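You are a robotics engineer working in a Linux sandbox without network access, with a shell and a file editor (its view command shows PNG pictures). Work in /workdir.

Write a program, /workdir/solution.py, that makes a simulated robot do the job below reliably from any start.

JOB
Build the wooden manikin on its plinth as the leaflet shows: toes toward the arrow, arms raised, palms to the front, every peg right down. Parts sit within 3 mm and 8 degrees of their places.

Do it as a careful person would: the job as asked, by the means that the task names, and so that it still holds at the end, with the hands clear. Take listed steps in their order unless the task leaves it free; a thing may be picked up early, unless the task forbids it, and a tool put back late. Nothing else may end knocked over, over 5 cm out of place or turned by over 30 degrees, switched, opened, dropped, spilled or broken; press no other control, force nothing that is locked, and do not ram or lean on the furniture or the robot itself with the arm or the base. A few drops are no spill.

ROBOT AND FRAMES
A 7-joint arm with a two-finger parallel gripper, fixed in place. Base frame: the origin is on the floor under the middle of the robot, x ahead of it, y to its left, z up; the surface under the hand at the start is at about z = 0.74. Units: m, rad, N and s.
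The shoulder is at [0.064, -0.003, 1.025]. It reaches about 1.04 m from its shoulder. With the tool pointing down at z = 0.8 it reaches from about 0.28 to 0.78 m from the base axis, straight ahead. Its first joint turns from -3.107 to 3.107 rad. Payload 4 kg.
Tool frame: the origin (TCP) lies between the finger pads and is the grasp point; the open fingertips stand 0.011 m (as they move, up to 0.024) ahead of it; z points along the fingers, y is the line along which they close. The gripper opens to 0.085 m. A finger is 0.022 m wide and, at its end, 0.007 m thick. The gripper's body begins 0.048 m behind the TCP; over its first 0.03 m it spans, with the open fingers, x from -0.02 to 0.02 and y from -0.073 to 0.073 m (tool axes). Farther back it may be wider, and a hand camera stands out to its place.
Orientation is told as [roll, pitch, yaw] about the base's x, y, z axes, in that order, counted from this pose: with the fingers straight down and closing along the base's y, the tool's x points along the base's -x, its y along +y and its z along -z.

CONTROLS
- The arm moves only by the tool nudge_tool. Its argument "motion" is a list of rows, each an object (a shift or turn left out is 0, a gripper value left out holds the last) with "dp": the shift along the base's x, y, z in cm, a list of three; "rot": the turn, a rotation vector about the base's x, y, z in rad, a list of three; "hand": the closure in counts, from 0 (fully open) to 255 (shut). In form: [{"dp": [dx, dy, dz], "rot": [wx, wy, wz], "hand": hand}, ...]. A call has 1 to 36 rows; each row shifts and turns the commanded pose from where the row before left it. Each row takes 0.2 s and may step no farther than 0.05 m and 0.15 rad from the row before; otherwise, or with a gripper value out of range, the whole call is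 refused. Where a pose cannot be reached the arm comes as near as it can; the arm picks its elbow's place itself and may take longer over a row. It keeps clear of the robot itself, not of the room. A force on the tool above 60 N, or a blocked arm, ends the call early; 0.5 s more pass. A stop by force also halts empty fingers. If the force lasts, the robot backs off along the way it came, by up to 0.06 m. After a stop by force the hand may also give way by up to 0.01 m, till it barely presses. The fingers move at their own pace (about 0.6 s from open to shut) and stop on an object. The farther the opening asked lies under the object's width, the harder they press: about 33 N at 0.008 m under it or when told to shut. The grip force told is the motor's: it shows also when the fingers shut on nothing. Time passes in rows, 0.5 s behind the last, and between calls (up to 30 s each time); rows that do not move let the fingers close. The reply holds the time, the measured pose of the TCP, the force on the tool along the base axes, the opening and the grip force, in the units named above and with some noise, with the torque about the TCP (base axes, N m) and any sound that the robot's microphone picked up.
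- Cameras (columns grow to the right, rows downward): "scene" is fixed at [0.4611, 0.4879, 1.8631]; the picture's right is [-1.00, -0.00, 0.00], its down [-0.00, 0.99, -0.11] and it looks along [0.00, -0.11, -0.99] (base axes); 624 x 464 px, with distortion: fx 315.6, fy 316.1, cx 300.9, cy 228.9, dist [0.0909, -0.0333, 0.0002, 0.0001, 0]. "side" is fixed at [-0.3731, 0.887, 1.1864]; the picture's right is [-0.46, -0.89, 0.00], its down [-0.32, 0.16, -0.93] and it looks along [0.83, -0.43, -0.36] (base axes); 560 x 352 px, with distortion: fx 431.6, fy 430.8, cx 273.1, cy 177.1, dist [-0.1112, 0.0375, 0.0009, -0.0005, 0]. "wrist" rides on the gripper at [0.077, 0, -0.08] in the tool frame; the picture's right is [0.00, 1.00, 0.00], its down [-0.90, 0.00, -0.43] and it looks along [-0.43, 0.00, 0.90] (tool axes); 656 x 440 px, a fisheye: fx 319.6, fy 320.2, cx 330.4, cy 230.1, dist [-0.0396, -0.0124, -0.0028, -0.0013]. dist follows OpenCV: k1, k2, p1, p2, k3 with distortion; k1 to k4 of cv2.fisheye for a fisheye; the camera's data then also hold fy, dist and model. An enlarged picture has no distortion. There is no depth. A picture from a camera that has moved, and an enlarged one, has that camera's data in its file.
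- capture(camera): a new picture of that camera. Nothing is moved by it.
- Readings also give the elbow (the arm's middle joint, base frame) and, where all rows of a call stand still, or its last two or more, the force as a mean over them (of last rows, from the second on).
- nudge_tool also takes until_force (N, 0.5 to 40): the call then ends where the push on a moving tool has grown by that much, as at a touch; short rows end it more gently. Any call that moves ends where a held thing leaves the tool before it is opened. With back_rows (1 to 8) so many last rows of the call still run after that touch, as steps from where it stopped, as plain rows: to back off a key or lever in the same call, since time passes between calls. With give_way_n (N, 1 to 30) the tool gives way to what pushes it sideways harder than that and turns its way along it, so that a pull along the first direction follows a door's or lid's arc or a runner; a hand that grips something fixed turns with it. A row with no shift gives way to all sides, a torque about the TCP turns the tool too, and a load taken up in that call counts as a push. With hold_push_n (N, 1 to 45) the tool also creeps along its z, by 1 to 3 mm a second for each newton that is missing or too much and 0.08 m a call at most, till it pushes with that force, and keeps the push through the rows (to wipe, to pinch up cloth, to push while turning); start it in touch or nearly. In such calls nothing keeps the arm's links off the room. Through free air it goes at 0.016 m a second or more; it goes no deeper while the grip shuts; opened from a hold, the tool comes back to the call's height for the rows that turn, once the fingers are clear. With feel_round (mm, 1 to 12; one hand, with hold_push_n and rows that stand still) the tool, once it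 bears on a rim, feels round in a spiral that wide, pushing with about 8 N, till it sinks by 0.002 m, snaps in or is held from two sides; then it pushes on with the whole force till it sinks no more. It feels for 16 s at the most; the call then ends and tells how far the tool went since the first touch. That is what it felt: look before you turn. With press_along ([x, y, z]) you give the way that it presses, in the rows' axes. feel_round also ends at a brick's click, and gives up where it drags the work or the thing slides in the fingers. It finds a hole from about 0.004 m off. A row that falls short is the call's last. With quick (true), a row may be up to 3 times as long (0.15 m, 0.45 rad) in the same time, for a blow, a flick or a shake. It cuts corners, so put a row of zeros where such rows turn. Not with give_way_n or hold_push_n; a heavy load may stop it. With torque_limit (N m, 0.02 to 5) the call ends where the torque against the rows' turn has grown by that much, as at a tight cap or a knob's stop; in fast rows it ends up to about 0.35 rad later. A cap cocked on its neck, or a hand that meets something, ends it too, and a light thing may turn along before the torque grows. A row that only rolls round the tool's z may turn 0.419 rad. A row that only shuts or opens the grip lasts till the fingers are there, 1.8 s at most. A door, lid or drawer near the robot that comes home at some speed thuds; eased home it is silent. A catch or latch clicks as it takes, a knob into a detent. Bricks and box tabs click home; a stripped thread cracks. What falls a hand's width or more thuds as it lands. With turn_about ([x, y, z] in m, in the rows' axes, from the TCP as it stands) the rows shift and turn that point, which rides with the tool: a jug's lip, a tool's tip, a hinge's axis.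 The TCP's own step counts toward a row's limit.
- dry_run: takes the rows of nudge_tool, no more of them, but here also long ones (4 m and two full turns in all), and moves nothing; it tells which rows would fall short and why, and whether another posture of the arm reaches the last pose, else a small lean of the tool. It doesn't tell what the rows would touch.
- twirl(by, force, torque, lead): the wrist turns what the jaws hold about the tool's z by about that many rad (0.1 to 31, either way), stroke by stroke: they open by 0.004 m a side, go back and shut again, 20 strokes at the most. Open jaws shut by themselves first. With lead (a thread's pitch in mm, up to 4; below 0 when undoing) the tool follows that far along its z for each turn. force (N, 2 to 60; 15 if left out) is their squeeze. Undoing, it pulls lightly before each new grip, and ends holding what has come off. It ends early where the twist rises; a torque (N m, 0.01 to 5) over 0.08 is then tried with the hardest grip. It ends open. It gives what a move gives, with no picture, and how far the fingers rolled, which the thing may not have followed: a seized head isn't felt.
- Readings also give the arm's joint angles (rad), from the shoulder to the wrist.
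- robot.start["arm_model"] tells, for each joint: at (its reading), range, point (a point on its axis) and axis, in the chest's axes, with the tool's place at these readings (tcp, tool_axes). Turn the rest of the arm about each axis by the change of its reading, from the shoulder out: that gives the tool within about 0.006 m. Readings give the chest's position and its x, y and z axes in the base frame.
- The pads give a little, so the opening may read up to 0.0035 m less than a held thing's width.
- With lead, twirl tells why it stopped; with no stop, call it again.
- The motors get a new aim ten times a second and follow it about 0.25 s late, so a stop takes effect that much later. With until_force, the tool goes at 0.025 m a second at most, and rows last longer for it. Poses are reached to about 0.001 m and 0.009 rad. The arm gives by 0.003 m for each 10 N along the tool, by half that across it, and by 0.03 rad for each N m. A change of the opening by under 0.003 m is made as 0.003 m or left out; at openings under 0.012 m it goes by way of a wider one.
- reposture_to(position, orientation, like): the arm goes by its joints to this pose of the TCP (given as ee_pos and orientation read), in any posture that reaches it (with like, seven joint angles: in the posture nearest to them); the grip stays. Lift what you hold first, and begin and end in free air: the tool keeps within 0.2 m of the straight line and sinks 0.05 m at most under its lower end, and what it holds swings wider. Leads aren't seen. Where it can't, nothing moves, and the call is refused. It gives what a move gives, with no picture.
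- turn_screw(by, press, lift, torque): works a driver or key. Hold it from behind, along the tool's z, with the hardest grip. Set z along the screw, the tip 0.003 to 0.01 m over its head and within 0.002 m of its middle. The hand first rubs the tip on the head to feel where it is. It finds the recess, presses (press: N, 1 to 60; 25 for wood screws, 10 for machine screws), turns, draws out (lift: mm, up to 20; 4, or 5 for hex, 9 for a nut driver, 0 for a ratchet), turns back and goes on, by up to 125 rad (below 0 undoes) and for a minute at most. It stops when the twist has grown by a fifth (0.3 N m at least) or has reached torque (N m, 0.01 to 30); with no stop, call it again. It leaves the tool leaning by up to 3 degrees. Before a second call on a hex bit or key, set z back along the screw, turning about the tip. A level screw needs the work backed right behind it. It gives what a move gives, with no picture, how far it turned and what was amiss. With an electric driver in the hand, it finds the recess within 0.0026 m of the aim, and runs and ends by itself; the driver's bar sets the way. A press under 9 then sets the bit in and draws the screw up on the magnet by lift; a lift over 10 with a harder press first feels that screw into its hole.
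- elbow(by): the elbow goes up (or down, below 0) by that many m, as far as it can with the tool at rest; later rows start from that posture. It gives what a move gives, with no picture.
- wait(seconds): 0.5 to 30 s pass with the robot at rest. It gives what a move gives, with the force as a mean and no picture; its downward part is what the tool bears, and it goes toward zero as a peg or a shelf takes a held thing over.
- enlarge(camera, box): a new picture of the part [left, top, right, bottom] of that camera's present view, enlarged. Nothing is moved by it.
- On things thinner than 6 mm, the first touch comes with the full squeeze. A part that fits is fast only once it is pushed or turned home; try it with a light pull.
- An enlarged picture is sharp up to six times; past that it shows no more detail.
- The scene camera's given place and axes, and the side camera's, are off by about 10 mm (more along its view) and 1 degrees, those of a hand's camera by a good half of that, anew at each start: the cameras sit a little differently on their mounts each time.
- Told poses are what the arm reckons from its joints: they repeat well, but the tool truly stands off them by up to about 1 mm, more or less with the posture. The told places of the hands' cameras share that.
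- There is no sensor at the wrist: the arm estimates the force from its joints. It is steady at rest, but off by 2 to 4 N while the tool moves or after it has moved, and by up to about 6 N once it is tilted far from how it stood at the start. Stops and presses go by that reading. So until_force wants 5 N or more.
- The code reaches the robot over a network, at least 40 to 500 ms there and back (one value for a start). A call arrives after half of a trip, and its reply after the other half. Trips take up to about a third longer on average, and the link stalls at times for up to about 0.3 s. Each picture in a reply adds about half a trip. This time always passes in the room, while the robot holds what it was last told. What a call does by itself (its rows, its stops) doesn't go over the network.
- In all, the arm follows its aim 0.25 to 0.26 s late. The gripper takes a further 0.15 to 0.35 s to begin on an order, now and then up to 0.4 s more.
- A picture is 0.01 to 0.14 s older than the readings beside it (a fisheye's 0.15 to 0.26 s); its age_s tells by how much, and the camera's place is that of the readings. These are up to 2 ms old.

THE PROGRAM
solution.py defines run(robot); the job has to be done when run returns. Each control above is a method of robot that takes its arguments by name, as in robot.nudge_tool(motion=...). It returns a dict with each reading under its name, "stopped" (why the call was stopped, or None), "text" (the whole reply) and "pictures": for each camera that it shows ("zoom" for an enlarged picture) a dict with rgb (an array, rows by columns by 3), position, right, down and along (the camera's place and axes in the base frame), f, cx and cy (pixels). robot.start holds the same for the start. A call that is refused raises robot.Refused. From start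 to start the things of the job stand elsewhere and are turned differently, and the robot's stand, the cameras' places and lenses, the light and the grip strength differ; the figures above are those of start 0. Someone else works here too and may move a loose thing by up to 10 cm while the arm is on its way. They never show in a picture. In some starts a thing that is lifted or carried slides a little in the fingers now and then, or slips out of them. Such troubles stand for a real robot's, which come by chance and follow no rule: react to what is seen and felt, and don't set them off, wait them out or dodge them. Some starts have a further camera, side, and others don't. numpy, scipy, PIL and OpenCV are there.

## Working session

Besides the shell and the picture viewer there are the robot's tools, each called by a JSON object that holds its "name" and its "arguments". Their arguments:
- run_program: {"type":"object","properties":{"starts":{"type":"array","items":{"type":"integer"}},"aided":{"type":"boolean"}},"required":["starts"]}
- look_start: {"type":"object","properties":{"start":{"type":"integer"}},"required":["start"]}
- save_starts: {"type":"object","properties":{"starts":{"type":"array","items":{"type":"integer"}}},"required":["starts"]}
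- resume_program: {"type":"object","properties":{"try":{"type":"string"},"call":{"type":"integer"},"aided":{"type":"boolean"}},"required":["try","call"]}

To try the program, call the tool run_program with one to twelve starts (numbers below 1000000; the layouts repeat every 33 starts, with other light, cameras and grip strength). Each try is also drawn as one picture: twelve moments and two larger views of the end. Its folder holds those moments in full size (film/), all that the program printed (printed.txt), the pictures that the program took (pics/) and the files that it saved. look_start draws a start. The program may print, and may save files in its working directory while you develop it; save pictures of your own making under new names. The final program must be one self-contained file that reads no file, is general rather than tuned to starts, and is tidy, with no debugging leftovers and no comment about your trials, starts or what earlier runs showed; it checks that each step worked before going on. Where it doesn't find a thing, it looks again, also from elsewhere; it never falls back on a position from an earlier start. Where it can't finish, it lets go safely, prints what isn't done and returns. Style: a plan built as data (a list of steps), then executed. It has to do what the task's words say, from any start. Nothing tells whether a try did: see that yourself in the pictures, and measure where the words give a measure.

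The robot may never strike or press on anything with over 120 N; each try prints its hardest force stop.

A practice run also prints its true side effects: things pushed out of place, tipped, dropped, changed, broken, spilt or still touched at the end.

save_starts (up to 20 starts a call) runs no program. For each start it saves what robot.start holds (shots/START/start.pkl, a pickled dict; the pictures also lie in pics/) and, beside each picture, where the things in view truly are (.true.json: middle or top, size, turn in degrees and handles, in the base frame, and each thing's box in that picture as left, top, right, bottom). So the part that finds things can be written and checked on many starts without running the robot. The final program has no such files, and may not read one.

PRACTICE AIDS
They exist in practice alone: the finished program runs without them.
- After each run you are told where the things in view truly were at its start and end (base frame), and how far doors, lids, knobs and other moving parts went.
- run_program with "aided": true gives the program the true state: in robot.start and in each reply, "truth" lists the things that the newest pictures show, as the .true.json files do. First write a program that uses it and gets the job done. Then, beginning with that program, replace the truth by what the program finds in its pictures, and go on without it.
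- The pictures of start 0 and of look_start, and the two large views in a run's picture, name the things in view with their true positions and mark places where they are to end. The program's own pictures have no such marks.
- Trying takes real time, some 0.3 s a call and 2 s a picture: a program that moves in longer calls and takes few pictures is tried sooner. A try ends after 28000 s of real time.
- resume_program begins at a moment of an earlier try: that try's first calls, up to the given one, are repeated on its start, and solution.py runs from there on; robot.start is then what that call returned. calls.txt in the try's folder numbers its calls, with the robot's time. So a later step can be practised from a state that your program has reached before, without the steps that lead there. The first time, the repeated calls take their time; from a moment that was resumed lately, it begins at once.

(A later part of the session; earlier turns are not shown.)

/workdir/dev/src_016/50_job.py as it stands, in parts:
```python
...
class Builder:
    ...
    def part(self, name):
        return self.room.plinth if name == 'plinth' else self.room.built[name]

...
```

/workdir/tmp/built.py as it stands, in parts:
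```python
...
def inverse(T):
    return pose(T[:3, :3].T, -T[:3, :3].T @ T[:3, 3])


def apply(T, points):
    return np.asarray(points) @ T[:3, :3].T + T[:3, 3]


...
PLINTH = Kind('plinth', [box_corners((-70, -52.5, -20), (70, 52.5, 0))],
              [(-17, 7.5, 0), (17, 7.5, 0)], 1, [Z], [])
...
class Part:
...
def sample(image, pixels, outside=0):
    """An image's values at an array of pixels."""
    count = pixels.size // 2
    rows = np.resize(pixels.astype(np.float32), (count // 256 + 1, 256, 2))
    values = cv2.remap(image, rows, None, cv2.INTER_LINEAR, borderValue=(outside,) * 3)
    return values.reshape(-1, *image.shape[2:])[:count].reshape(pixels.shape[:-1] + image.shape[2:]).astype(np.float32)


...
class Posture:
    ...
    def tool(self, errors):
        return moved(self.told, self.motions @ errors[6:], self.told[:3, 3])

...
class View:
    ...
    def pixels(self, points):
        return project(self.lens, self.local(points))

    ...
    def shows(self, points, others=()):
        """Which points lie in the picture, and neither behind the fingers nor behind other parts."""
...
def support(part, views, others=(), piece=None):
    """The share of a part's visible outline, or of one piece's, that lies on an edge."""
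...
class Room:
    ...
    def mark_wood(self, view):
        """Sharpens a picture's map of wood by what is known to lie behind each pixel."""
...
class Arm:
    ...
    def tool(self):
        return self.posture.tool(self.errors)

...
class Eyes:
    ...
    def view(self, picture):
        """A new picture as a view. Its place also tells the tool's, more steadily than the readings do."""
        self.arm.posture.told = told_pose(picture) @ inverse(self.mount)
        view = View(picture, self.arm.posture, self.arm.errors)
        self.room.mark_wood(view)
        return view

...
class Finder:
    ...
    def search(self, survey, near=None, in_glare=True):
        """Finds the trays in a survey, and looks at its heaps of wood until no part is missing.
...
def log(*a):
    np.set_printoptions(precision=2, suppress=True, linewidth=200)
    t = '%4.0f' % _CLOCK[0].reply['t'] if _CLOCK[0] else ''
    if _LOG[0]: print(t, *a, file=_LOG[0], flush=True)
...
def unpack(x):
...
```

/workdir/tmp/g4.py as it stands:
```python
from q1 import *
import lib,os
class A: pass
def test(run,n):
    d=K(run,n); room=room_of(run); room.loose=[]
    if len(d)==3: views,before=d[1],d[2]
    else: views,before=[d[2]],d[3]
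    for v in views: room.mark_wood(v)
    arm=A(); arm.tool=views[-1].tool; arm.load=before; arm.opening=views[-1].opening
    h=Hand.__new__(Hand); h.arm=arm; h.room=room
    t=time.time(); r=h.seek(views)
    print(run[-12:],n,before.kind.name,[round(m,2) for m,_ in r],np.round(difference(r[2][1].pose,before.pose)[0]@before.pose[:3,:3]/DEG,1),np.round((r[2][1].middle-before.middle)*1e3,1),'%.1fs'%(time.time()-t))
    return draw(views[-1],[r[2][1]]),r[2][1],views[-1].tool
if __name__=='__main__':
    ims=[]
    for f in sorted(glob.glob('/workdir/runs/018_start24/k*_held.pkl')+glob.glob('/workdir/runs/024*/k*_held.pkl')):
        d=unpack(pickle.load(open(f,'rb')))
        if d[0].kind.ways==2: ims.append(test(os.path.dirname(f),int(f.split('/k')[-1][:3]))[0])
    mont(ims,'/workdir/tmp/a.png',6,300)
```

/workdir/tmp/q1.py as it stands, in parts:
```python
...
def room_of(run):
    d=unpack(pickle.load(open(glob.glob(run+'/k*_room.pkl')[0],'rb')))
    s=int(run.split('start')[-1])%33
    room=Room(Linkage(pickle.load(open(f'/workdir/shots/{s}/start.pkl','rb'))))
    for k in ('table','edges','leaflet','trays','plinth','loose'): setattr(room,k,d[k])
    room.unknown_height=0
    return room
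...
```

View /workdir/tmp/a.png

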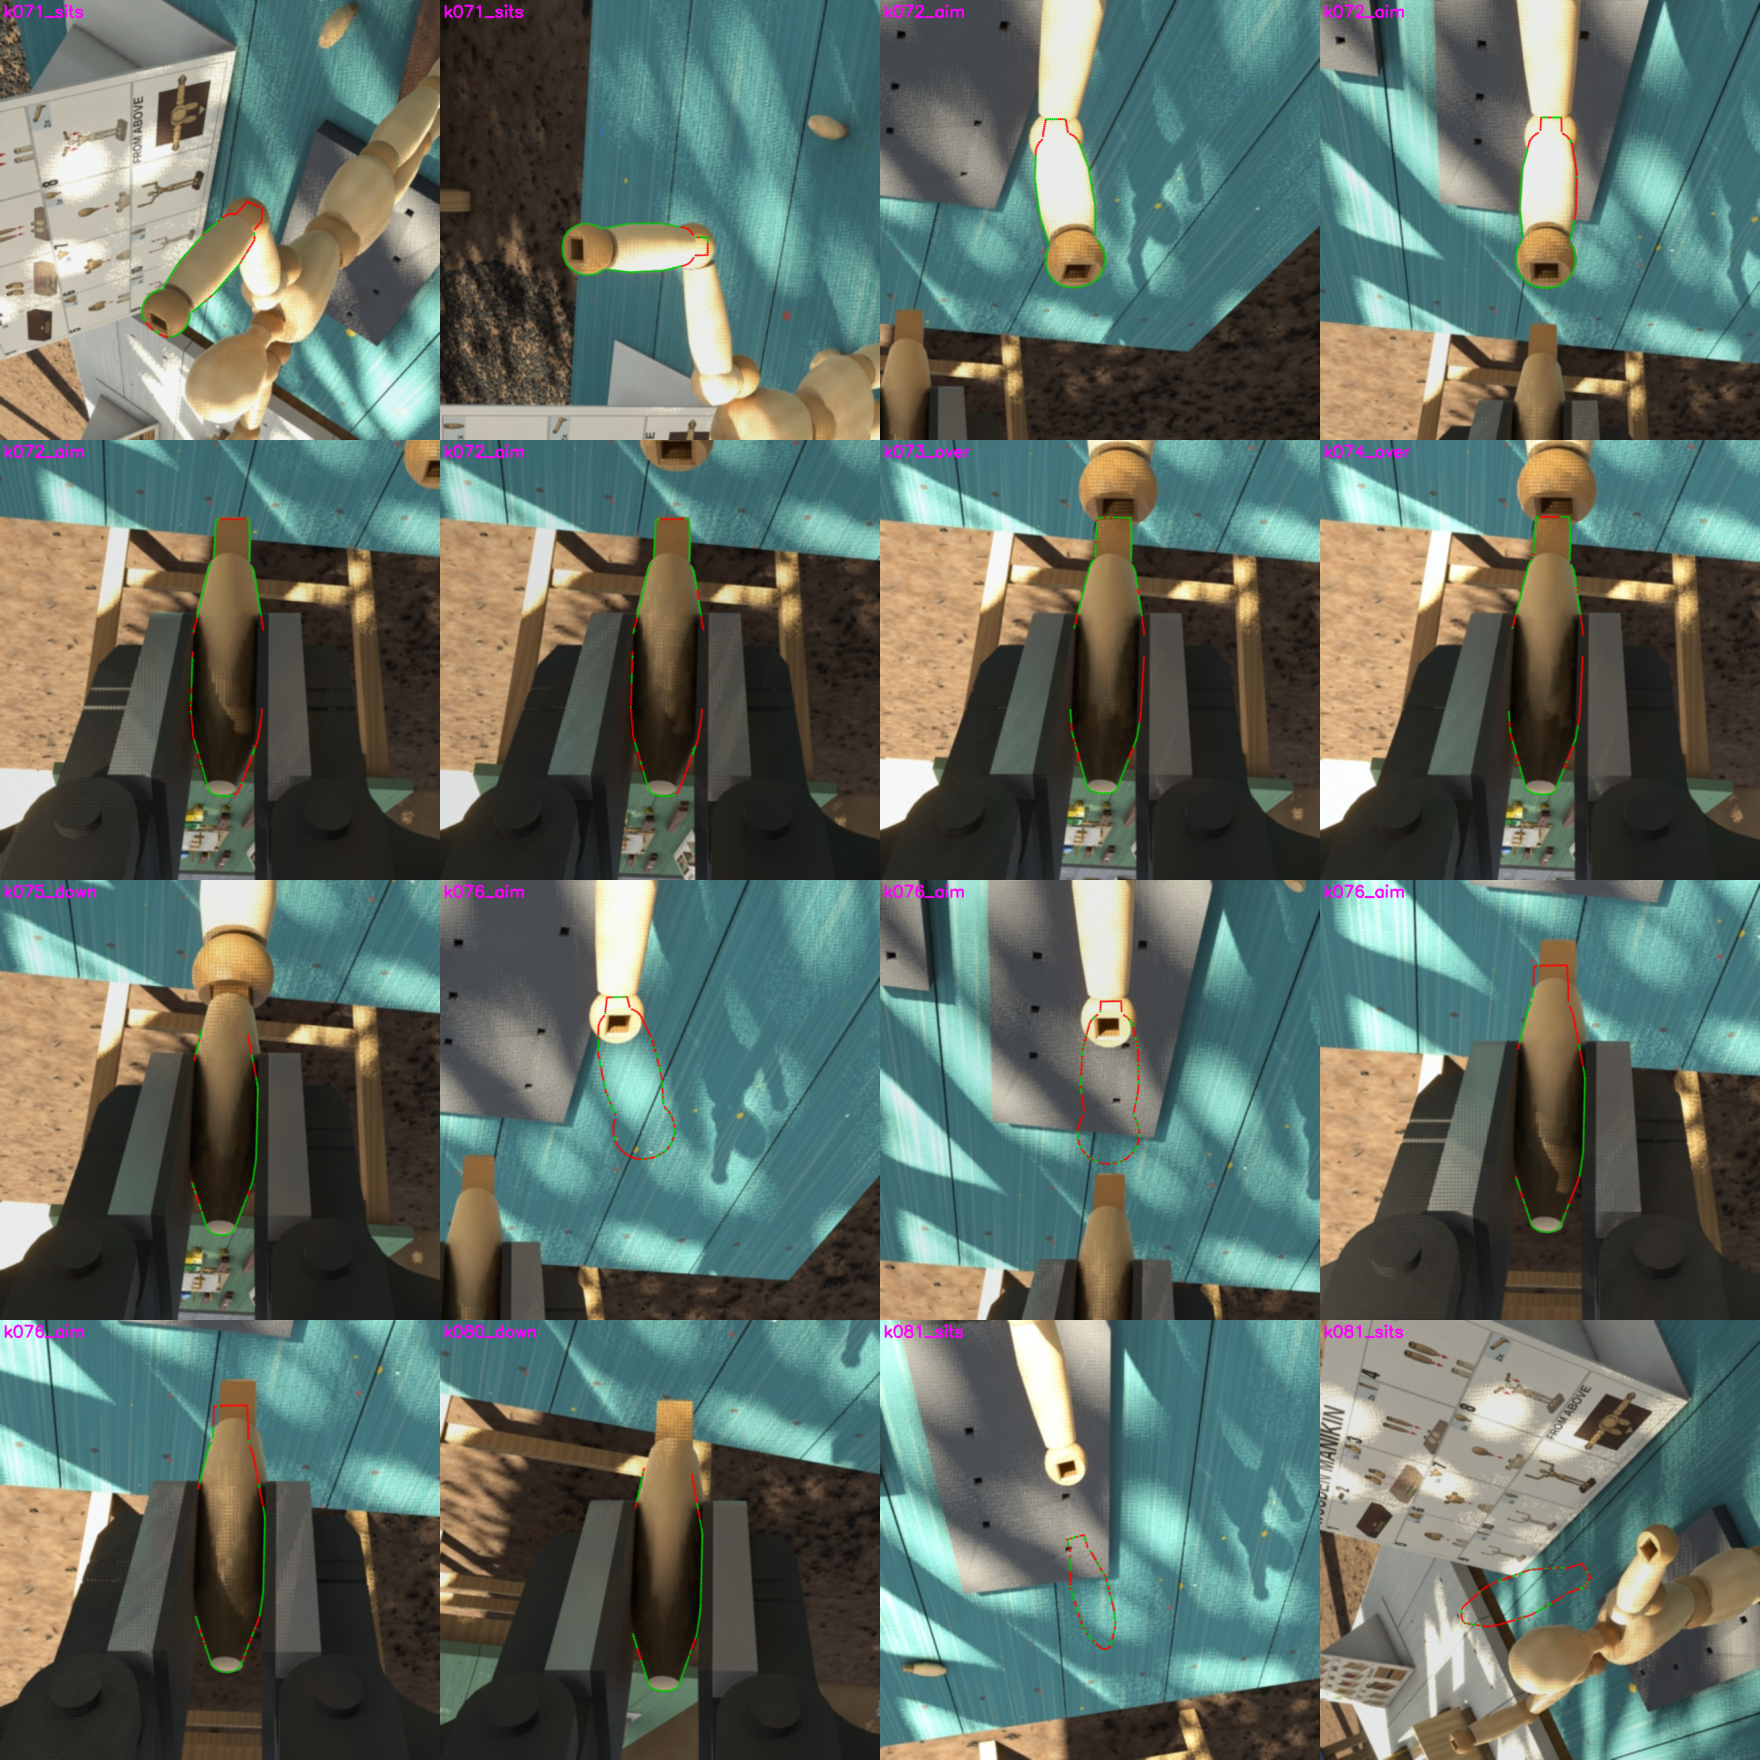

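```bash
cd /workdir; cat dev/src/30_arm.py | sed -n 95,388p
```

```text
    def mark_wood(self, view):
        """Sharpens a picture's map of wood by what is known to lie behind each pixel."""
        rays = view.rays(4)
        ends = (view.eye + rays * (TABLE - view.eye[2]) / np.minimum(rays[..., 2:], -0.01)).reshape(-1, 3)
        bare, plinth = self.backed(view.eye, ends), np.zeros(len(ends), bool)
        for stand in filter(None, (*self.trays, self.plinth)):
            planes = stand.kind.faces[0] @ inverse(stand.pose)
            bare &= ~crosses(planes - (0, 0, 0, 2 * MM), view.eye, ends)
            if stand is self.plinth:
                plinth = crosses(planes - (0, 0, 0, 1.5 * MM), view.eye, ends)
        view.wood = wood_map(view.rgb, *(cv2.resize(mask.reshape(rays.shape[:2]).astype(np.float32), view.size) > 0.5
                                         for mask in (bare, plinth)))

    def cloud(self, site=None, without=None):
        """Points on all that is in the hand's way; they lie closer together near a site."""
        points = [turned([(z, 0.07) for z in np.arange(0.7, 1.12, 0.03)]) + (*self.linkage.shoulder[:2], 0)]
        if self.leaflet is not None:
            points.append(skin(self.leaflet, 0.015))
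        for thing in self.things(without):
            points.append(apply(thing.pose, thing.kind.sparse_skin))
            if site is not None:
                points.append(thing.skin[np.linalg.norm(thing.skin - site, axis=1) < 0.075])
        points = np.vstack(points)
        return points[points[:, 2] > self.table + 2 * MM]

    def forearm_gap(self, tool, cloud):
        high = cloud[cloud[:, 2] > TABLE + 0.12]
        high = high[np.hypot(high[:, 0], high[:, 1]) > 0.17]
        _, (elbow,), (wrist,) = self.linkage.place(self.linkage.solve(tool)[0])
        share = np.clip((high - wrist) @ (elbow - wrist) / self.linkage.fore ** 2, 0, 1)
        return np.linalg.norm(high - wrist - np.outer(share, elbow - wrist), axis=1).min(initial=1) - 0.07

    def gap(self, tool, shape, cloud):
        """How far the hand and the forearm keep off the table and a cloud of points."""
        return min(shape.lowest(tool) - self.table - self.unknown_height, shape.gap(apply(inverse(tool), cloud)),
                   self.forearm_gap(tool, cloud))


def line_between(A, B, step, turn_step=0.1):
    """Poses on the straight way from A to B, without A."""
    spin, shift = difference(B, A)
    n = int(max(np.linalg.norm(shift) / step, np.linalg.norm(spin) / turn_step)) + 1
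    return [pose(turn(spin * k / n) @ A[:3, :3], A[:3, 3] + shift * k / n) for k in range(1, n + 1)]


def row(shift=(0, 0, 0), spin=(0, 0, 0)):
    return {'dp': [100 * float(d) for d in shift], 'rot': [float(w) for w in spin]}


class Arm:
    SHIFT_STEP, TURN_STEP = 1 * MM, 0.5 * DEG   # the least that it moves along and about a base axis

    def __init__(self, robot, room):
        self.robot, self.room, self.linkage = robot, room, room.linkage
        self.held = None                        # the part in the fingers, in the tool's frame
        self.errors = np.zeros(11)
        self.deadline = np.inf
        self.note(robot.start)

    def note(self, reply):
        self.reply = reply
        self.posture = Posture(reply, self.robot.start['arm_model'])
        self.opening = reply['opening']
        self.force = np.array(reply['wrist_force'])  # dev
        if self.held and self.opening < 3 * MM:
            lost, self.held = self.load, None
            self.room.lose(lost)
            raise Trouble(f'the {lost.kind.name} slipped out of the fingers')
        return reply.get('stopped')

    @property
    def tool(self):
        return self.posture.tool(self.errors)

    @property
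    def load(self):
        """The part in the fingers, in the base frame."""
        return Part(self.held.kind, self.tool @ self.held.pose)

    def shape(self):
        return Shape(self.opening, self.held)

    def angles(self):
        """The present posture in the linkage's terms."""
        q = self.linkage.solve(self.tool)[0][0]
        roll = self.reply['joint angles'][6]
        q[5] = roll + wrapped(q[5] - roll)
        return q

    def nudge(self, rows, **options):
        """Runs some rows; tells why it stopped, if it did."""
        for i in range(0, len(rows), 36):
            try:
                stopped = self.note(self.robot.nudge_tool(motion=rows[i:i + 36], **options))
            except self.robot.Refused as refusal:
                raise Trouble(f'a move was refused: {refusal}') from refusal
            if stopped:
                log('      stopped:', stopped[:90] if 'as was asked' not in stopped else 'touch', self.force)  # dev
                return stopped
        return None

    def follow(self, poses, **options):
        poses = [T for A, B in zip([self.tool, *poses], poses) for T in line_between(A, B, 0.049, 0.148)]
        return self.nudge([row(*difference(B, A)[::-1]) for A, B in zip([self.tool, *poses], poses)], **options)

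    def straight(self, goal, step=0.025, **options):
        return self.follow(line_between(self.tool, goal, step), **options)

    def slide(self, shift, step=0.025, **options):
        """Shifts by whole steps, which the arm follows more exactly than other ways."""
        shift = np.round(np.asarray(shift) / self.SHIFT_STEP) * self.SHIFT_STEP
        n = int(np.ceil(np.linalg.norm(shift) / step))
        return self.nudge([row(shift / n)] * n, **options) if n else None

    def trim(self, goal, point):
        """Moves by whole steps so that a point that rides with the tool nears its place; tells whether it had to."""
        spin, shift = difference(goal, self.tool)[0], apply(goal, point) - apply(self.tool, point)
        spins = (np.round(spin / self.TURN_STEP) + list(itertools.product((-1, 0, 1), (-1, 0, 1), (0,)))) * self.TURN_STEP
        wanted = shift - np.cross(spins, self.tool[:3, :3] @ point)
        shifts = np.round(wanted / self.SHIFT_STEP) * self.SHIFT_STEP
        weight = (1, 1, 0.2, 0.025, 0.025, 0.025)
        misses = np.linalg.norm(np.c_[wanted - shifts, spin - spins] * weight, axis=1)
        k = misses.argmin()
        if np.linalg.norm(np.r_[shift, spin] * weight) < misses[k] + 0.15 * MM:
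            return False
        n = int(max(np.linalg.norm(shifts[k]) / 0.005, np.linalg.norm(spins[k]) / 0.03)) + 1
        self.nudge([row(shifts[k] / n, spins[k] / n)] * n, until_force=10)
        return True

    def settle(self, goal, point):
        for _ in range(3):
            if not self.trim(goal, point):
                break

    def ways(self, goal, detour, width):
        """Joint angles along many ways to a goal. They pass over or beside both ends; half of them keep low for long."""
        chance, count = np.random.default_rng(detour), 300
        spread = np.linspace(0, width, count)[:, None] ** 0.7 * (0.13, 0.13, 0.16)
        first, last = np.array([[self.tool] * count, [goal] * count])
        shifts = chance.normal(0, spread, (2, count, 3)) * chance.uniform(0, 1.3, (2, count, 1))
        shifts[1, ::3] = shifts[0, ::3]
        shifts[..., 2] = np.abs(shifts[..., 2])
        first[:, :3, 3] += shifts[0]
        last[:, :3, 3] += shifts[1]
        low = np.where((first > last)[:, 2:3, 3:], first, last)
        low[:, 2, 3] = np.minimum(first, last)[:, 2, 3]
        stops = np.stack([self.linkage.solve(T)[0] for T in (first, low, last)], 1)
        stops[::2, 1] = stops[::2, ::2].mean(1)
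        start, end = self.angles(), self.linkage.solve(goal)[0][0]
        stops = np.clip(stops + chance.normal(0, 0.1 * detour, stops.shape),
                        np.minimum(self.linkage.LOW, start), np.maximum(self.linkage.HIGH, start))
        stops = np.hstack([np.tile(start, (count, 1, 1)), stops, np.tile(end, (count, 1, 1))])
        shares = [np.interp(np.linspace(-0.6, 4.6, 66), range(5), one) for one in np.eye(5)]
        return ndimage.gaussian_filter1d(shares, 1.8, mode='nearest').T @ stops

    def ranked(self, ways):
        """Some ways, each with how many rows along it its points lie; the shortest come first.

        A part is best carried low, and well within the table's edges.
        """
        poses = self.linkage.place(ways.reshape(-1, 6))[0].reshape(*ways.shape[:2], 4, 4)
        moves, places = np.diff(poses, axis=1, prepend=poses[:, :1]), poses[..., :3, 3]
        rows = np.maximum(np.linalg.norm(moves[..., :3, 3], axis=2) / 0.04,
                          np.linalg.norm(moves[..., :3, :3], axis=(2, 3)) / 0.17)
        height = places[..., 2] - TABLE
        risk = height / 0.08 + 8 * np.maximum(1 - self.room.inside(places) / (0.08 + height / 2), 0)
        return [(ways[k], np.cumsum(rows[k])) for k in np.argsort((rows * (1 + risk * bool(self.held))).sum(1))]

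    def route(self, goal, detour=0):
        """Tool poses, a row apart, on a short way to the goal that keeps clear of the room; each detour gives another."""
        if self.linkage.solve(goal)[1][0] < -0.03:
            raise NoWay('a pose is out of reach')
        shape, cloud = self.shape(), self.room.cloud()
        ends = [min(self.room.gap(T, shape, cloud), 0.03) for T in (self.tool, goal)]
        least, best = 1.0, None         # how much of the room to spare a way gives up, and that way
        for way, run in (found for width in (1, 3, 5) for found in self.ranked(self.ways(goal, detour, width))):
            marks = np.linspace(0, run[-1], int(run[-1] * 2) + 2)
            marks = marks[np.argsort(np.arange(len(marks)) * 0.382 % 1)]
            worst = 0.0
            for mark, T in zip(marks, self.along(way, run, marks)):
                wanted = min(0.03, ends[0] + 0.004 * mark, ends[1] + 0.004 * (run[-1] - mark))
                worst = max(worst, (wanted - 0.002 - self.room.gap(T, shape, cloud)) / (0.002 + 0.6 * max(wanted, 0)))
                if worst >= least:
                    break
            else:
                count = int(run[-1]) + 2
                eased = np.interp(np.arange(1, count + 2), (0, 2, count, count + 2), (0, 1, count - 1, count))
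                least, best = worst, [*self.along(way, run, eased * run[-1] / count), goal]
                if not least:
                    break
        if not best:
            raise NoWay('there is no clear way')
        if least: log('      tight way %.2f' % least)  # dev
        return best

    def along(self, way, run, marks):
        """The tool's poses at some marks on a way, given how far each of the way's points lies along it."""
        return self.linkage.place(np.transpose([np.interp(marks, run, angles) for angles in way.T]))[0]

    def raise_elbow(self):
        """Brings the elbow back over the line from shoulder to wrist, with the tool at rest."""
        like = np.insert(self.angles(), 2, 0.0).tolist()
        with suppress(self.robot.Refused):
            self.note(self.robot.reposture_to(position=self.reply['ee_pos'], orientation=self.reply['orientation'], like=like))

    def travel(self, goal):
        if self.reply['t'] > self.deadline:
            raise TimeUp('the time is up')
        for detour in range(4):
            if self.follow(self.route(goal, detour)):
                raise Trouble('the arm was stopped on its way')
            spin, shift = difference(goal, self.tool)
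            there = np.linalg.norm(shift) < 0.01 and np.linalg.norm(spin) < 0.05
            if not there: log('      short', shift * 1e3, spin, self.reply['joint angles'], self.linkage.solve(goal)[0], self.reply['text'][-200:])  # dev
            if abs(self.reply['joint angles'][2]) > 0.2 or not there:
                self.raise_elbow()
            if there:
                return
        raise NoWay('the arm fell short')

    def open_to(self, width):
        self.nudge([{'hand': int(round(255 * np.clip(1 - width / FULL_OPENING, 0, 1)))}])

    def rest(self, seconds=0.5):
        self.note(self.robot.wait(seconds=seconds))


class Eyes:
    """The hand camera."""

    def __init__(self, robot, arm):
        self.robot, self.arm, self.room = robot, arm, arm.room
        self.lens = robot.start['pictures']['wrist']
        self.size = np.array(self.lens['rgb'].shape[1::-1])
        self.mount = inverse(arm.posture.told) @ told_pose(self.lens)

    def view(self, picture):
        """A new picture as a view. Its place also tells the tool's, more steadily than the readings do."""
        self.arm.posture.told = told_pose(picture) @ inverse(self.mount)
        view = View(picture, self.arm.posture, self.arm.errors)
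        self.room.mark_wood(view)
        return view

    def wide(self):
        self.arm.rest()
        return self.view(self.robot.capture(camera='wrist')['pictures']['wrist'])

    def close_up(self, point, size, rested=False):
        """An enlarged picture of what lies within a size around a point."""
        if not rested:
            self.arm.rest()
        local = apply(inverse(self.arm.posture.camera(self.arm.errors, self.mount)), point)
        half = np.clip(size / 2 / np.linalg.norm(local) * self.lens['f'], 55, self.size[1] / 2)
        middle = np.clip(project(self.lens, local), half, self.size - half)
        reply = self.robot.enlarge(camera='wrist', box=[int(v) for v in (*(middle - half), *(middle + half))])
        return self.view(reply['pictures']['zoom'])

    def aimed(self, eye, target, up, above=0.0):
        """The tool pose that has the camera at a place and a target so far above the picture's middle."""
        along = unit(target - eye)
        right = unit(np.cross(along, up))
        return pose(np.c_[right, np.cross(along, right), along] @ turn(-X * above), eye) @ inverse(self.mount)

    def look_around(self, point, size, count, earlier=(), best_slant=0.5, distances=(0.24,), rolls=(None,)):
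        """Pictures of a point from several sides; enlarged ones if a size is given."""
        views, cloud = [], self.room.cloud()
        others = cloud[np.linalg.norm((cloud - point)[:, :2], axis=1) > 0.04]
        for k in range(count):
            distance, wanted_roll = distances[k % len(distances)], rolls[k % len(rolls)]
            choices = np.array(list(itertools.product((0.2, 0.5, 0.75, 1.0), np.arange(12) * np.pi / 6,
                                                      np.arange(-3, 4) * 0.6, (distance, distance + 0.08))))
            slant, side, roll, far = choices.T
            rays = np.c_[np.sin(slant) * np.cos(side), np.sin(slant) * np.sin(side), np.cos(slant)]
            tools = np.array([self.aimed(point + ray * d, point, turn(Z * (heading(point) + r)) @ X, 12 * DEG)
                              for ray, r, d in zip(rays, roll, far)])
            angles, margins = self.arm.linkage.solve(tools)
            costs = 0.15 * np.abs(angles - self.arm.angles()).max(1) + np.abs(slant - best_slant) + 4 * far
            if wanted_roll is not None:
                costs += 0.6 * np.abs(roll - wanted_roll)
            for view in (*earlier, *views):
                costs += 1.5 * np.maximum(0.8 - np.arccos(np.clip(rays @ unit(view.eye - point), -1, 1)), 0)
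            hidden = [(np.linalg.norm(np.cross(others - point, ray), axis=1)[(others - point) @ ray > 0] < 0.02).any()
                      for ray in rays[::14]]
            costs += np.repeat(hidden, 14)
            shape = self.arm.shape()
            free = (tools[j] for j in np.argsort(costs) if margins[j] > 0.05 and self.room.gap(tools[j], shape, cloud) > 0.025)
            for tool in itertools.islice(free, 0, 30, 10):
                with suppress(NoWay):
                    self.arm.travel(tool)
                    views.append(self.close_up(point, size) if size else self.wide())
                    break
        if not views:
            raise Trouble('a place cannot be looked at')
        return views
```

```bash
cd /workdir; awk '$1>=1978 && $1<=1986' runs/026_start180/log.txt | cut -c1-150; python3 - <<'E'
import glob,re,collections
rows=[]
for f in sorted(glob.glob('/workdir/runs/02[456]*/log.txt')):
    L=open(f).read().split('\n'); name=''
    for i,l in enumerate(L):
        if ' == ' in l: name=l.split('== ')[1].split(' cost')[0]
        m=re.search(r'down to (\S+) \[(.*)\]',l)
        if m:
            touched='stopped' in L[i-1]
            rows.append((name.replace('left ','').replace('right ',''),float(m.group(1)),touched,f[14:26],l.split()[0]))
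c=collections.defaultdict(list)
for n,z,t,f,tt in rows:
    if z<2: c[(n,t)].append(z)
for k in sorted(c): print(k,len(c[k]),min(c[k]),sorted(c[k])[len(c[k])//2],max(c[k]))
print([(r[0],r[1],r[3],r[4]) for r in rows if not r[2]][:40])
E
```

```text
1978    lined up 0 [-0.17 -0.27 -0.  ] [-0.26  0.24 -0.04]
1984    down to -1.7 [-0.9 -0.3  0.9]
1985       seek [ 0.  0. -0.] [0. 0. 0.] 0.53
1985       seek [ 0.01 -0.05 -0.01] [-0.19  0.13 -0.02] 0.52
1985       seek [-3.43 -0.68  3.38] [ 2.05 -9.1  -0.71] 0.69
1985    slid? 5.1 mm, 0.53 -> 0.69
1985    miss [ 6.08 -6.53 -2.34]
('chest', False) 21 -0.3 0.2 0.5
('chest', True) 7 -0.4 0.3 1.3
('foot', False) 33 -0.9 0.0 1.1
('foot', True) 26 -0.1 0.8 1.4
('forearm', False) 59 -3.2 -1.9 -0.6
('hand', False) 59 -3.1 -2.0 -0.9
('head', False) 23 -0.9 -0.2 1.1
('head', True) 6 -0.6 0.3 0.7
('hips', False) 20 -0.5 -0.2 0.3
('hips', True) 9 -0.8 -0.0 0.8
('shin', False) 56 -1.2 -0.6 -0.0
('shin', True) 4 -1.5 -0.2 0.1
('thigh', False) 39 -1.0 -0.1 0.7
('thigh', True) 21 -1.0 -0.1 1.2
('upper arm', False) 58 -2.7 -0.9 0.5
('upper arm', True) 1 1.7 1.7 1.7
[('shin', -0.3, '024_start101', '695'), ('shin', -0.1, '024_start101', '796'), ('thigh', 0.2, '024_start101', '955'), ('hips', -0.3, '024_start101', '1155'), ('chest', 0.5, '024_start101', '1230'), ('head', 0.1, '024_start101', '1318'), ('upper arm', -0.5, '024_start101', '1424'), ('upper arm', -0.6, '024_start101', '1518'), ('forearm', -2.2, '024_start101', '1596'), ('forearm', -2.2, '024_start101', '1655'), ('hand', -2.6, '024_start101', '1760'), ('hand', -1.7, '024_start101', '1834'), ('foot', 0.6, '024_start104', '642'), ('shin', -0.4, '024_start104', '718'), ('shin', -0.6, '024_start104', '794'), ('thigh', -1.0, '024_start104', '965'), ('head', -0.4, '024_start104', '1349'),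 ('upper arm', -0.5, '024_start104', '1433'), ('upper arm', -1.4, '024_start104', '1510'), ('forearm', -2.7, '024_start104', '1592'), ('forearm', -2.3, '024_start104', '1690'), ('hand', -2.6, '024_start104', '1769'), ('hand', -1.8, '024_start104', '1854'), ('foot', -0.2, '024_start106', '473'), ('foot', -0.0, '024_start106', '548'), ('shin', -0.9, '024_start106', '686'), ('head', -0.4, '024_start106', '1062'), ('upper arm', -0.5, '024_start106', '1150'), ('upper arm', -0.6, '024_start106', '1224'), ('forearm', -2.0, '024_start106', '1311'), ('forearm', -2.3, '024_start106', '1370'), ('hand', -2.0, '024_start106', '1442'), ('hand', -2.0, '024_start106', '1513'), ('foot', 0.0, '024_start107', '517'), ('shin', -0.5, '024_start107', '694'), ('shin', -0.3, '024_start107', '783'), ('thigh', 0.1, '024_start107', '869'), ('thigh', 0.2, '024_start107', '945'), ('hips', 0.3, '024_start107', '1032'), ('chest', 0.3, '024_start107', '1109')]
```

```bash
cd /workdir; grep -h " socket " runs/02[456]*/log.txt | awk '{printf "%.1f\n", int($NF*10)/10}' | sort | uniq -c | tr '\n' ';'; echo; grep " socket " runs/02[456]*/log.txt | awk '$NF<0.5' | sed 's/  */ /g; s/runs.//; s/.log.txt//' | head -40; grep -h " SITS " runs/02[456]*/log.txt | awk '{printf "%.1f\n", int($NF*10)/10}' | sort | uniq -c | tr '\n' ';'; cat dev/devhead.py; cat tmp/g7.py
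```

```text
      1 0.1;      5 0.3;      3 0.4;     11 0.5;     64 0.6;    302 0.7;    535 0.8;    221 0.9;
024_start101: 644 socket plinth [-0.34 -2.34 0. ] [-0.01 0.38 -0.05] 0.46
025_start162:1880 socket forearm [-0.32 1.32 -0.05] [-0.13 0.02 -0.18] 0.43
025_start162:1894 socket upper arm [0.29 0.25 0.02] [ 0. 0.01 -0.29] 0.13
025_start162:1939 socket forearm [ 0.09 1.28 -0.14] [-0.09 0.08 -0.04] 0.39
025_start162:2519 socket forearm [ 0.34 0.37 -0.09] [ 0.09 -0.05 0.15] 0.37
026_start180:2000 socket forearm [ 5.07 -0.16 0.01] [-0.5 0.14 0.08] 0.40
026_start180:2042 socket forearm [-4.97 -4.92 -0.01] [-0.05 0.02 -0.01] 0.31
026_start180:2060 socket forearm [ 2.74 -4.86 -0.07] [-0.16 -0.14 0.07] 0.31
026_start180:2078 socket forearm [ 4.9 -0.08 0.03] [ 0.27 0.05 -0.01] 0.31
      9 0.1;      6 0.2;      1 0.3;      1 0.4;     25 0.6;    124 0.7;    362 0.8;    101 0.9;import sys as _sys, pickle as _pickle, time as _time
_LOG = [None]
_CLOCK = [None]
def log(*a):
    np.set_printoptions(precision=2, suppress=True, linewidth=200)
    t = '%4.0f' % _CLOCK[0].reply['t'] if _CLOCK[0] else ''
    if _LOG[0]: print(t, *a, file=_LOG[0], flush=True)
_KEPT = []
def _pack(x):
    if isinstance(x, View):
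        return ('View', dict(x.lens), cv2.imencode('.jpg', x.raw, [1, 97])[1], vars(x.posture), x.errors)
    if isinstance(x, Part): return ('Part', x.kind.name, x.pose)
    if isinstance(x, dict): return {k: _pack(v) for k, v in x.items()}
    if isinstance(x, (list, tuple)): return [_pack(y) for y in x]
    return x
def unpack(x):
    if isinstance(x, tuple) and x[0] == 'View':
        p = Posture.__new__(Posture)
        if len(x) == 6: vars(p).update(told=x[3], opening=x[4], motions=np.zeros((6, 5))); e = np.r_[turn_vector(x[5][:3, :3]), x[5][:3, 3], np.zeros(5)]
        else: vars(p).update(x[3]); e = x[4]
        return View(dict(x[1], rgb=cv2.imdecode(x[2], 1)), p, e)
    if isinstance(x, tuple): return Part(next(k for k in (PLINTH, *KINDS, *TRAYS) if k.name == x[1]), x[2])
    if isinstance(x, dict): return {k: unpack(v) for k, v in x.items()}
    if isinstance(x, list): return [unpack(y) for y in x]
    return x
def keep(name, x):
    if _LOG[0] is None or _LOG[0] is _sys.stdout: return
    _KEPT.append(name)
    _pickle.dump(_pack(x), open('k%03d_%s.pkl' % (len(_KEPT), name), 'wb'))
import os; os.environ['OMP_NUM_THREADS']=os.environ['OPENBLAS_NUM_THREADS']='1'
from q1 import *
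import g4
n=0
for run in sorted(glob.glob(f'/workdir/runs/{sys.argv[1]}_*')):
    room=room_of(run); fs=sorted(glob.glob(run+'/k*.pkl'))
    for i,f in enumerate(fs):
        if not f.endswith('aim.pkl'): continue
        name,parents,sockets,held,load,things=unpack(pickle.load(open(f,'rb')))
        if load.kind.ways==4: continue
        nxt=[g for g in fs[i+1:i+4] if g.endswith('over.pkl')]
        if not nxt: continue
        o=unpack(pickle.load(open(nxt[0],'rb'))); old=inverse(o[2].tool)@o[3].pose
        room.loose=[p for p in things if p.kind in KINDS]; room.plinth=things[0]
        for v in held: room.mark_wood(v)
        arm=g4.A(); arm.tool=held[-1].tool; arm.load=load; arm.opening=held[-1].opening; arm.held=Part(load.kind,inverse(arm.tool)@load.pose)
        h=Hand.__new__(Hand); h.arm=arm; h.room=room
        h.measure(held); n+=1
        d=(apply(arm.held.pose,-Z*PEG)-apply(old,-Z*PEG))@old[:3,:3]*1e3; r=difference(arm.held.pose,old)[0]@old[:3,:3]/DEG
        if np.linalg.norm(d[:2])>.5 or np.abs(r).max()>2: print(run[-12:],f[-12:-8],name,np.round(d,1),np.round(r,1),flush=True)
print(n)
```

```bash
cd /workdir; python3 - <<'E'
import glob,re
n=0
for f in sorted(glob.glob('/workdir/runs/02[0-6]*/log.txt')):
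    L=open(f).read().split('\n'); name=''
    for i,l in enumerate(L):
        if ' == ' in l: name=l.split('== ')[1].split(' cost')[0]
        m=re.search(r'slid\? (\S+) mm, (\S+) -> (\S+)',l)
        if m and i+1<len(L) and ' miss ' in L[i+1]:
            n+=1
            s,a,b=map(float,m.groups())
            if s>=2.5 and b>=max(a+.12,.5): print(f[14:26],name,re.sub(' +',' ',l),'close',L[i-2].split()[-1],re.sub(' +',' ',L[i+1][5:]))
print(n)
E
```

```text
024_start112 hips 1037 slid? 2.8 mm, 0.36 -> 0.90 close 0.90  miss [0.4 0.66 8.1 ]
024_start115 left hand 1696 slid? 4.4 mm, 0.52 -> 0.65 close 0.55  miss [-0.31 -0.23 -1.84]
025_start153 right foot  643 slid? 5.6 mm, 0.17 -> 0.75 close 0.21  miss [-1.07 -0.53 9.43]
025_start153 left upper arm 1789 slid? 11.5 mm, 0.30 -> 0.59 close 0.32  miss [0.76 1.61 5.51]
025_start154 left forearm 1423 slid? 2.5 mm, 0.82 -> 1.00 close 0.85  miss [ 1.64 -1.68 -1.67]
025_start155 left hand 1979 slid? 2.5 mm, 0.59 -> 0.72 close 0.66  miss [-0.21 -0.19 -1.85]
025_start158 right forearm 1767 slid? 3.1 mm, 0.80 -> 0.98 close 0.88  miss [ 0.95 -2.51 -1.51]
025_start162 left upper arm 1417 slid? 6.0 mm, 0.61 -> 0.74 close 0.68  miss [ 0.34 0.24 -2.53]
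026_start179 right forearm 1554 slid? 2.9 mm, 0.71 -> 0.86 close 0.75  miss [ 0.09 0.13 -2.45]
026_start180 left hand 1985 slid? 5.1 mm, 0.53 -> 0.69 close 0.52  miss [ 6.08 -6.53 -2.34]
026_start180 left hand 2022 slid? 3.4 mm, 0.44 -> 0.69 close 0.52  miss [ 2.16 -2.05 -1.13]
026_start197 left upper arm 2094 slid? 3.5 mm, 0.28 -> 0.51 close 0.47  miss [0.02 0.39 1.91]
510
```

```bash
cd /workdir/tmp; cat > h3.py <<'E'
import os; os.environ['OMP_NUM_THREADS']=os.environ['OPENBLAS_NUM_THREADS']='1'
from q1 import *
def wood_share(part, views, others=()):
    points = apply(part.pose, part.kind.sparse_skin)
    seen = np.concatenate([sample(view.wood, view.pixels(points))[view.shows(points, others)] for view in views])
    return seen.sum() / (len(seen) + 1)
out=[]
for run in sorted(glob.glob('/workdir/runs/026_*')+glob.glob('/workdir/runs/025_start162')):
    room=room_of(run)
    for f in sorted(glob.glob(run+'/k*aim.pkl')):
        name,parents,sockets,held,load,things=unpack(pickle.load(open(f,'rb')))
        room.plinth=things[0]
        for v in sockets: room.mark_wood(v); v.hiding=[Part(load.kind,v.tool@inverse(held[-1].tool)@load.pose)]
        for p in parents:
            if p.kind is PLINTH: continue
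            o=[t for t in things if np.linalg.norm(t.middle-p.middle)>1e-4]
            out.append((round(float(wood_share(p,sockets,o)),2),round(float(support(p,sockets,o)),2),run[-8:],f[-12:-8],p.kind.name))
out.sort(); print(len(out)); print(*out[:14],sep='\n')
E
python3 h3.py
```

```text
146
(0.17, 0.33, 'start180', 'k076', 'forearm')
(0.4, 0.71, 'start197', 'k017', 'foot')
(0.41, 0.84, 'start177', 'k024', 'foot')
(0.42, 0.83, 'start177', 'k019', 'foot')
(0.49, 0.51, 'start182', 'k050', 'hips')
(0.49, 0.52, 'start179', 'k040', 'thigh')
(0.55, 0.44, 'start182', 'k022', 'foot')
(0.58, 0.5, 'start197', 'k057', 'hips')
(0.58, 0.69, 'start177', 'k044', 'thigh')
(0.58, 0.84, 'start182', 'k015', 'foot')
(0.59, 0.78, 'start189', 'k030', 'shin')
(0.62, 0.67, 'start177', 'k039', 'shin')
(0.62, 0.75, 'start195', 'k022', 'foot')
(0.65, 0.55, 'start189', 'k019', 'foot')
```

```bash
cd /workdir; sed -n 45,94p dev/src/30_arm.py; cat tmp/ed.py; sed -n 1,141p dev/src/00_head.py
```

```text
        return T, elbow, wrist


class Room:
    """What is known to stand where."""

    def __init__(self, linkage):
        self.linkage = linkage
        self.table = TABLE
        self.unknown_height = 0.25      # things that are not found yet stand no higher
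        self.edges = np.zeros((0, 3))   # the lines that bound the table's top
        self.leaflet = None
        self.trays = []
        self.plinth = None
        self.loose = []
        self.built = {}
        self.chance = np.random.default_rng(0)
        self.lost = []                  # parts that went missing, where they were last

    def parts(self):
        return [*self.loose, *self.built.values()]

    def things(self, without=None):
        return [thing for thing in (self.plinth, *self.trays, *self.parts()) if thing and thing is not without]

    def lose(self, part):
        """Notes that a part is no longer where it was thought to be."""
        self.loose = [other for other in self.loose if other is not part]
        self.built = {name: other for name, other in self.built.items() if other is not part}
        self.lost.append(part)

    def after(self, name, part, goal):
        """The room as it would be with a loose part built in."""
        room = copy.copy(self)
        room.loose = [other for other in self.loose if other is not part]
        room.built = {**self.built, name: Part(part.kind, goal)}
        return room

    def inside(self, points):
        """How far points lie within the table's edges."""
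        return -(points[..., :2] @ self.edges[:, :2].T + self.edges[:, 2]).max(-1, initial=-1)

    def backed(self, eye, points):
        """Which points are seen against the table's top, and not against the floor or the leaflet."""
        landing = eye + (points - eye) * (eye[2] - TABLE) / (eye[2] - points[..., 2:])
        backed = self.inside(landing) > 12 * MM
        if self.leaflet is not None:
            backed &= ~crosses(faces(self.leaflet), eye, landing.reshape(-1, 3)).reshape(backed.shape)
        return backed

def edit(f,pairs):
    f='/workdir/dev/src/'+f if '/' not in f else f
    s=open(f).read()
    for a,b in pairs:
        if isinstance(a,tuple):
            assert s.count(a[0])==1,(f,s.count(a[0]),a[0])
            i=s.index(a[0]); j=s.index(a[1],i+1) if a[1] else len(s); s=s[:i]+b+s[j:]
        else:
            assert s.count(a)==1,(f,s.count(a),a)
            s=s.replace(a,b)
    open(f,'w').write(s)
"""Builds the wooden manikin on its plinth, in the leaflet's order.

The hand camera is calibrated on the plinth, and every part is found by fitting its outline to
enlarged pictures. Each step of PLAN takes one part, measures it in the fingers, pushes its peg
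home and looks whether it sits. Lengths are in metres, except in the part drawings (millimetres).
Poses are 4 x 4 matrices in the base frame.
"""
import copy
import itertools
from collections import Counter
from contextlib import suppress
from dataclasses import dataclass
from functools import cached_property, lru_cache

import cv2
import numpy as np
from scipy import ndimage
from scipy.spatial import ConvexHull, cKDTree
from scipy.spatial.transform import Rotation

MM = 0.001
DEG = np.pi / 180
X, Y, Z = np.eye(3)
DOWN = np.diag([-1.0, 1.0, -1.0])


class Trouble(Exception):
    """A step did not work, and may be tried again."""


class NoWay(Trouble):
    """The arm cannot get to a pose from where it is."""


class TimeUp(Exception):
    """The work has taken so long that it is given up."""


# ---------------------------------------------------------------- geometry

def unit(v):
    v = np.asarray(v, float)
    return v / np.linalg.norm(v, axis=-1, keepdims=True)


def turn(vector):
    return cv2.Rodrigues(np.asarray(vector, float))[0]


def turn_vector(R):
    return Rotation.from_matrix(R).as_rotvec()


def pose(R=np.eye(3), p=(0, 0, 0)):
    T = np.eye(4)
    T[:3, :3], T[:3, 3] = R, p
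    return T


def flat_pose(x, y, z, yaw=0.0):
    return pose(turn(Z * yaw), (x, y, z))


def inverse(T):
    return pose(T[:3, :3].T, -T[:3, :3].T @ T[:3, 3])


def apply(T, points):
    return np.asarray(points) @ T[:3, :3].T + T[:3, 3]


def shifted(T, shift):
    return pose(T[:3, :3], T[:3, 3] + shift)


def moved(T, step, pivot):
    """A pose turned about a pivot by a step's first half, and shifted by its second."""
    R = turn(step[:3])
    return pose(R @ T[:3, :3], R @ (T[:3, 3] - pivot) + pivot + step[3:])


def difference(A, B):
    """The turn vector and the shift that lead from pose B to pose A."""
    return turn_vector(A[:3, :3] @ B[:3, :3].T), A[:3, 3] - B[:3, 3]


def tipped_up(direction):
    """The shortest turn that takes a direction to the vertical."""
    direction = unit(direction)
    axis = np.cross(direction, Z)
    sine = np.linalg.norm(axis)
    return turn((axis / sine if sine > 1e-9 else X) * np.arctan2(sine, direction[2]))


def heading(v):
    return float(np.arctan2(v[1], v[0]))


def wrapped(angle, period=2 * np.pi):
    return (angle + period / 2) % period - period / 2


def thinned(points, cell):
    """One of the points from each cell of a grid."""
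    keys = np.round(points / cell).astype(np.int64) @ 100000 ** np.arange(points.shape[1])
    return points[np.unique(keys, return_index=True)[1]]


def box_corners(low, high):
    return np.array(list(itertools.product(*zip(low, high))), float)


def skin(corners, cell):
    """Points all over the convex hull of some corners."""
    points = [corners]
    for a, b, c in corners[ConvexHull(corners).simplices]:
        n = int(max(np.linalg.norm([b - a, c - a, c - b], axis=1)) / cell * 1.5) + 1
        i, j = np.triu_indices(n + 1)
        points.append(a + np.outer(i, b - a) / n + np.outer(j - i, c - a) / n)
    return thinned(np.vstack(points), cell)


def faces(corners):
    """The planes (normal, offset) that bound the convex hull of some corners."""
    planes = ConvexHull(corners).equations
    return planes[np.unique(np.round(planes * (300, 300, 300, 20000)), axis=0, return_index=True)[1]]


def beyond(planes, points):
    """How far points lie outside a convex solid; less than the truth off its edges."""
    return (points @ planes[:, :3].T + planes[:, 3]).max(-1)


def crosses(planes, eye, points):
    """Whether the line of sight to each point runs through a convex solid."""
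    start = planes[:, :3] @ eye + planes[:, 3]
    rate = (points - eye) @ planes[:, :3].T + 1e-12
    share = -start / rate
    enter = np.where(rate < 0, share, 0).max(1)
    return enter < np.where(rate > 0, share, 1).min(1).clip(None, 1)
```

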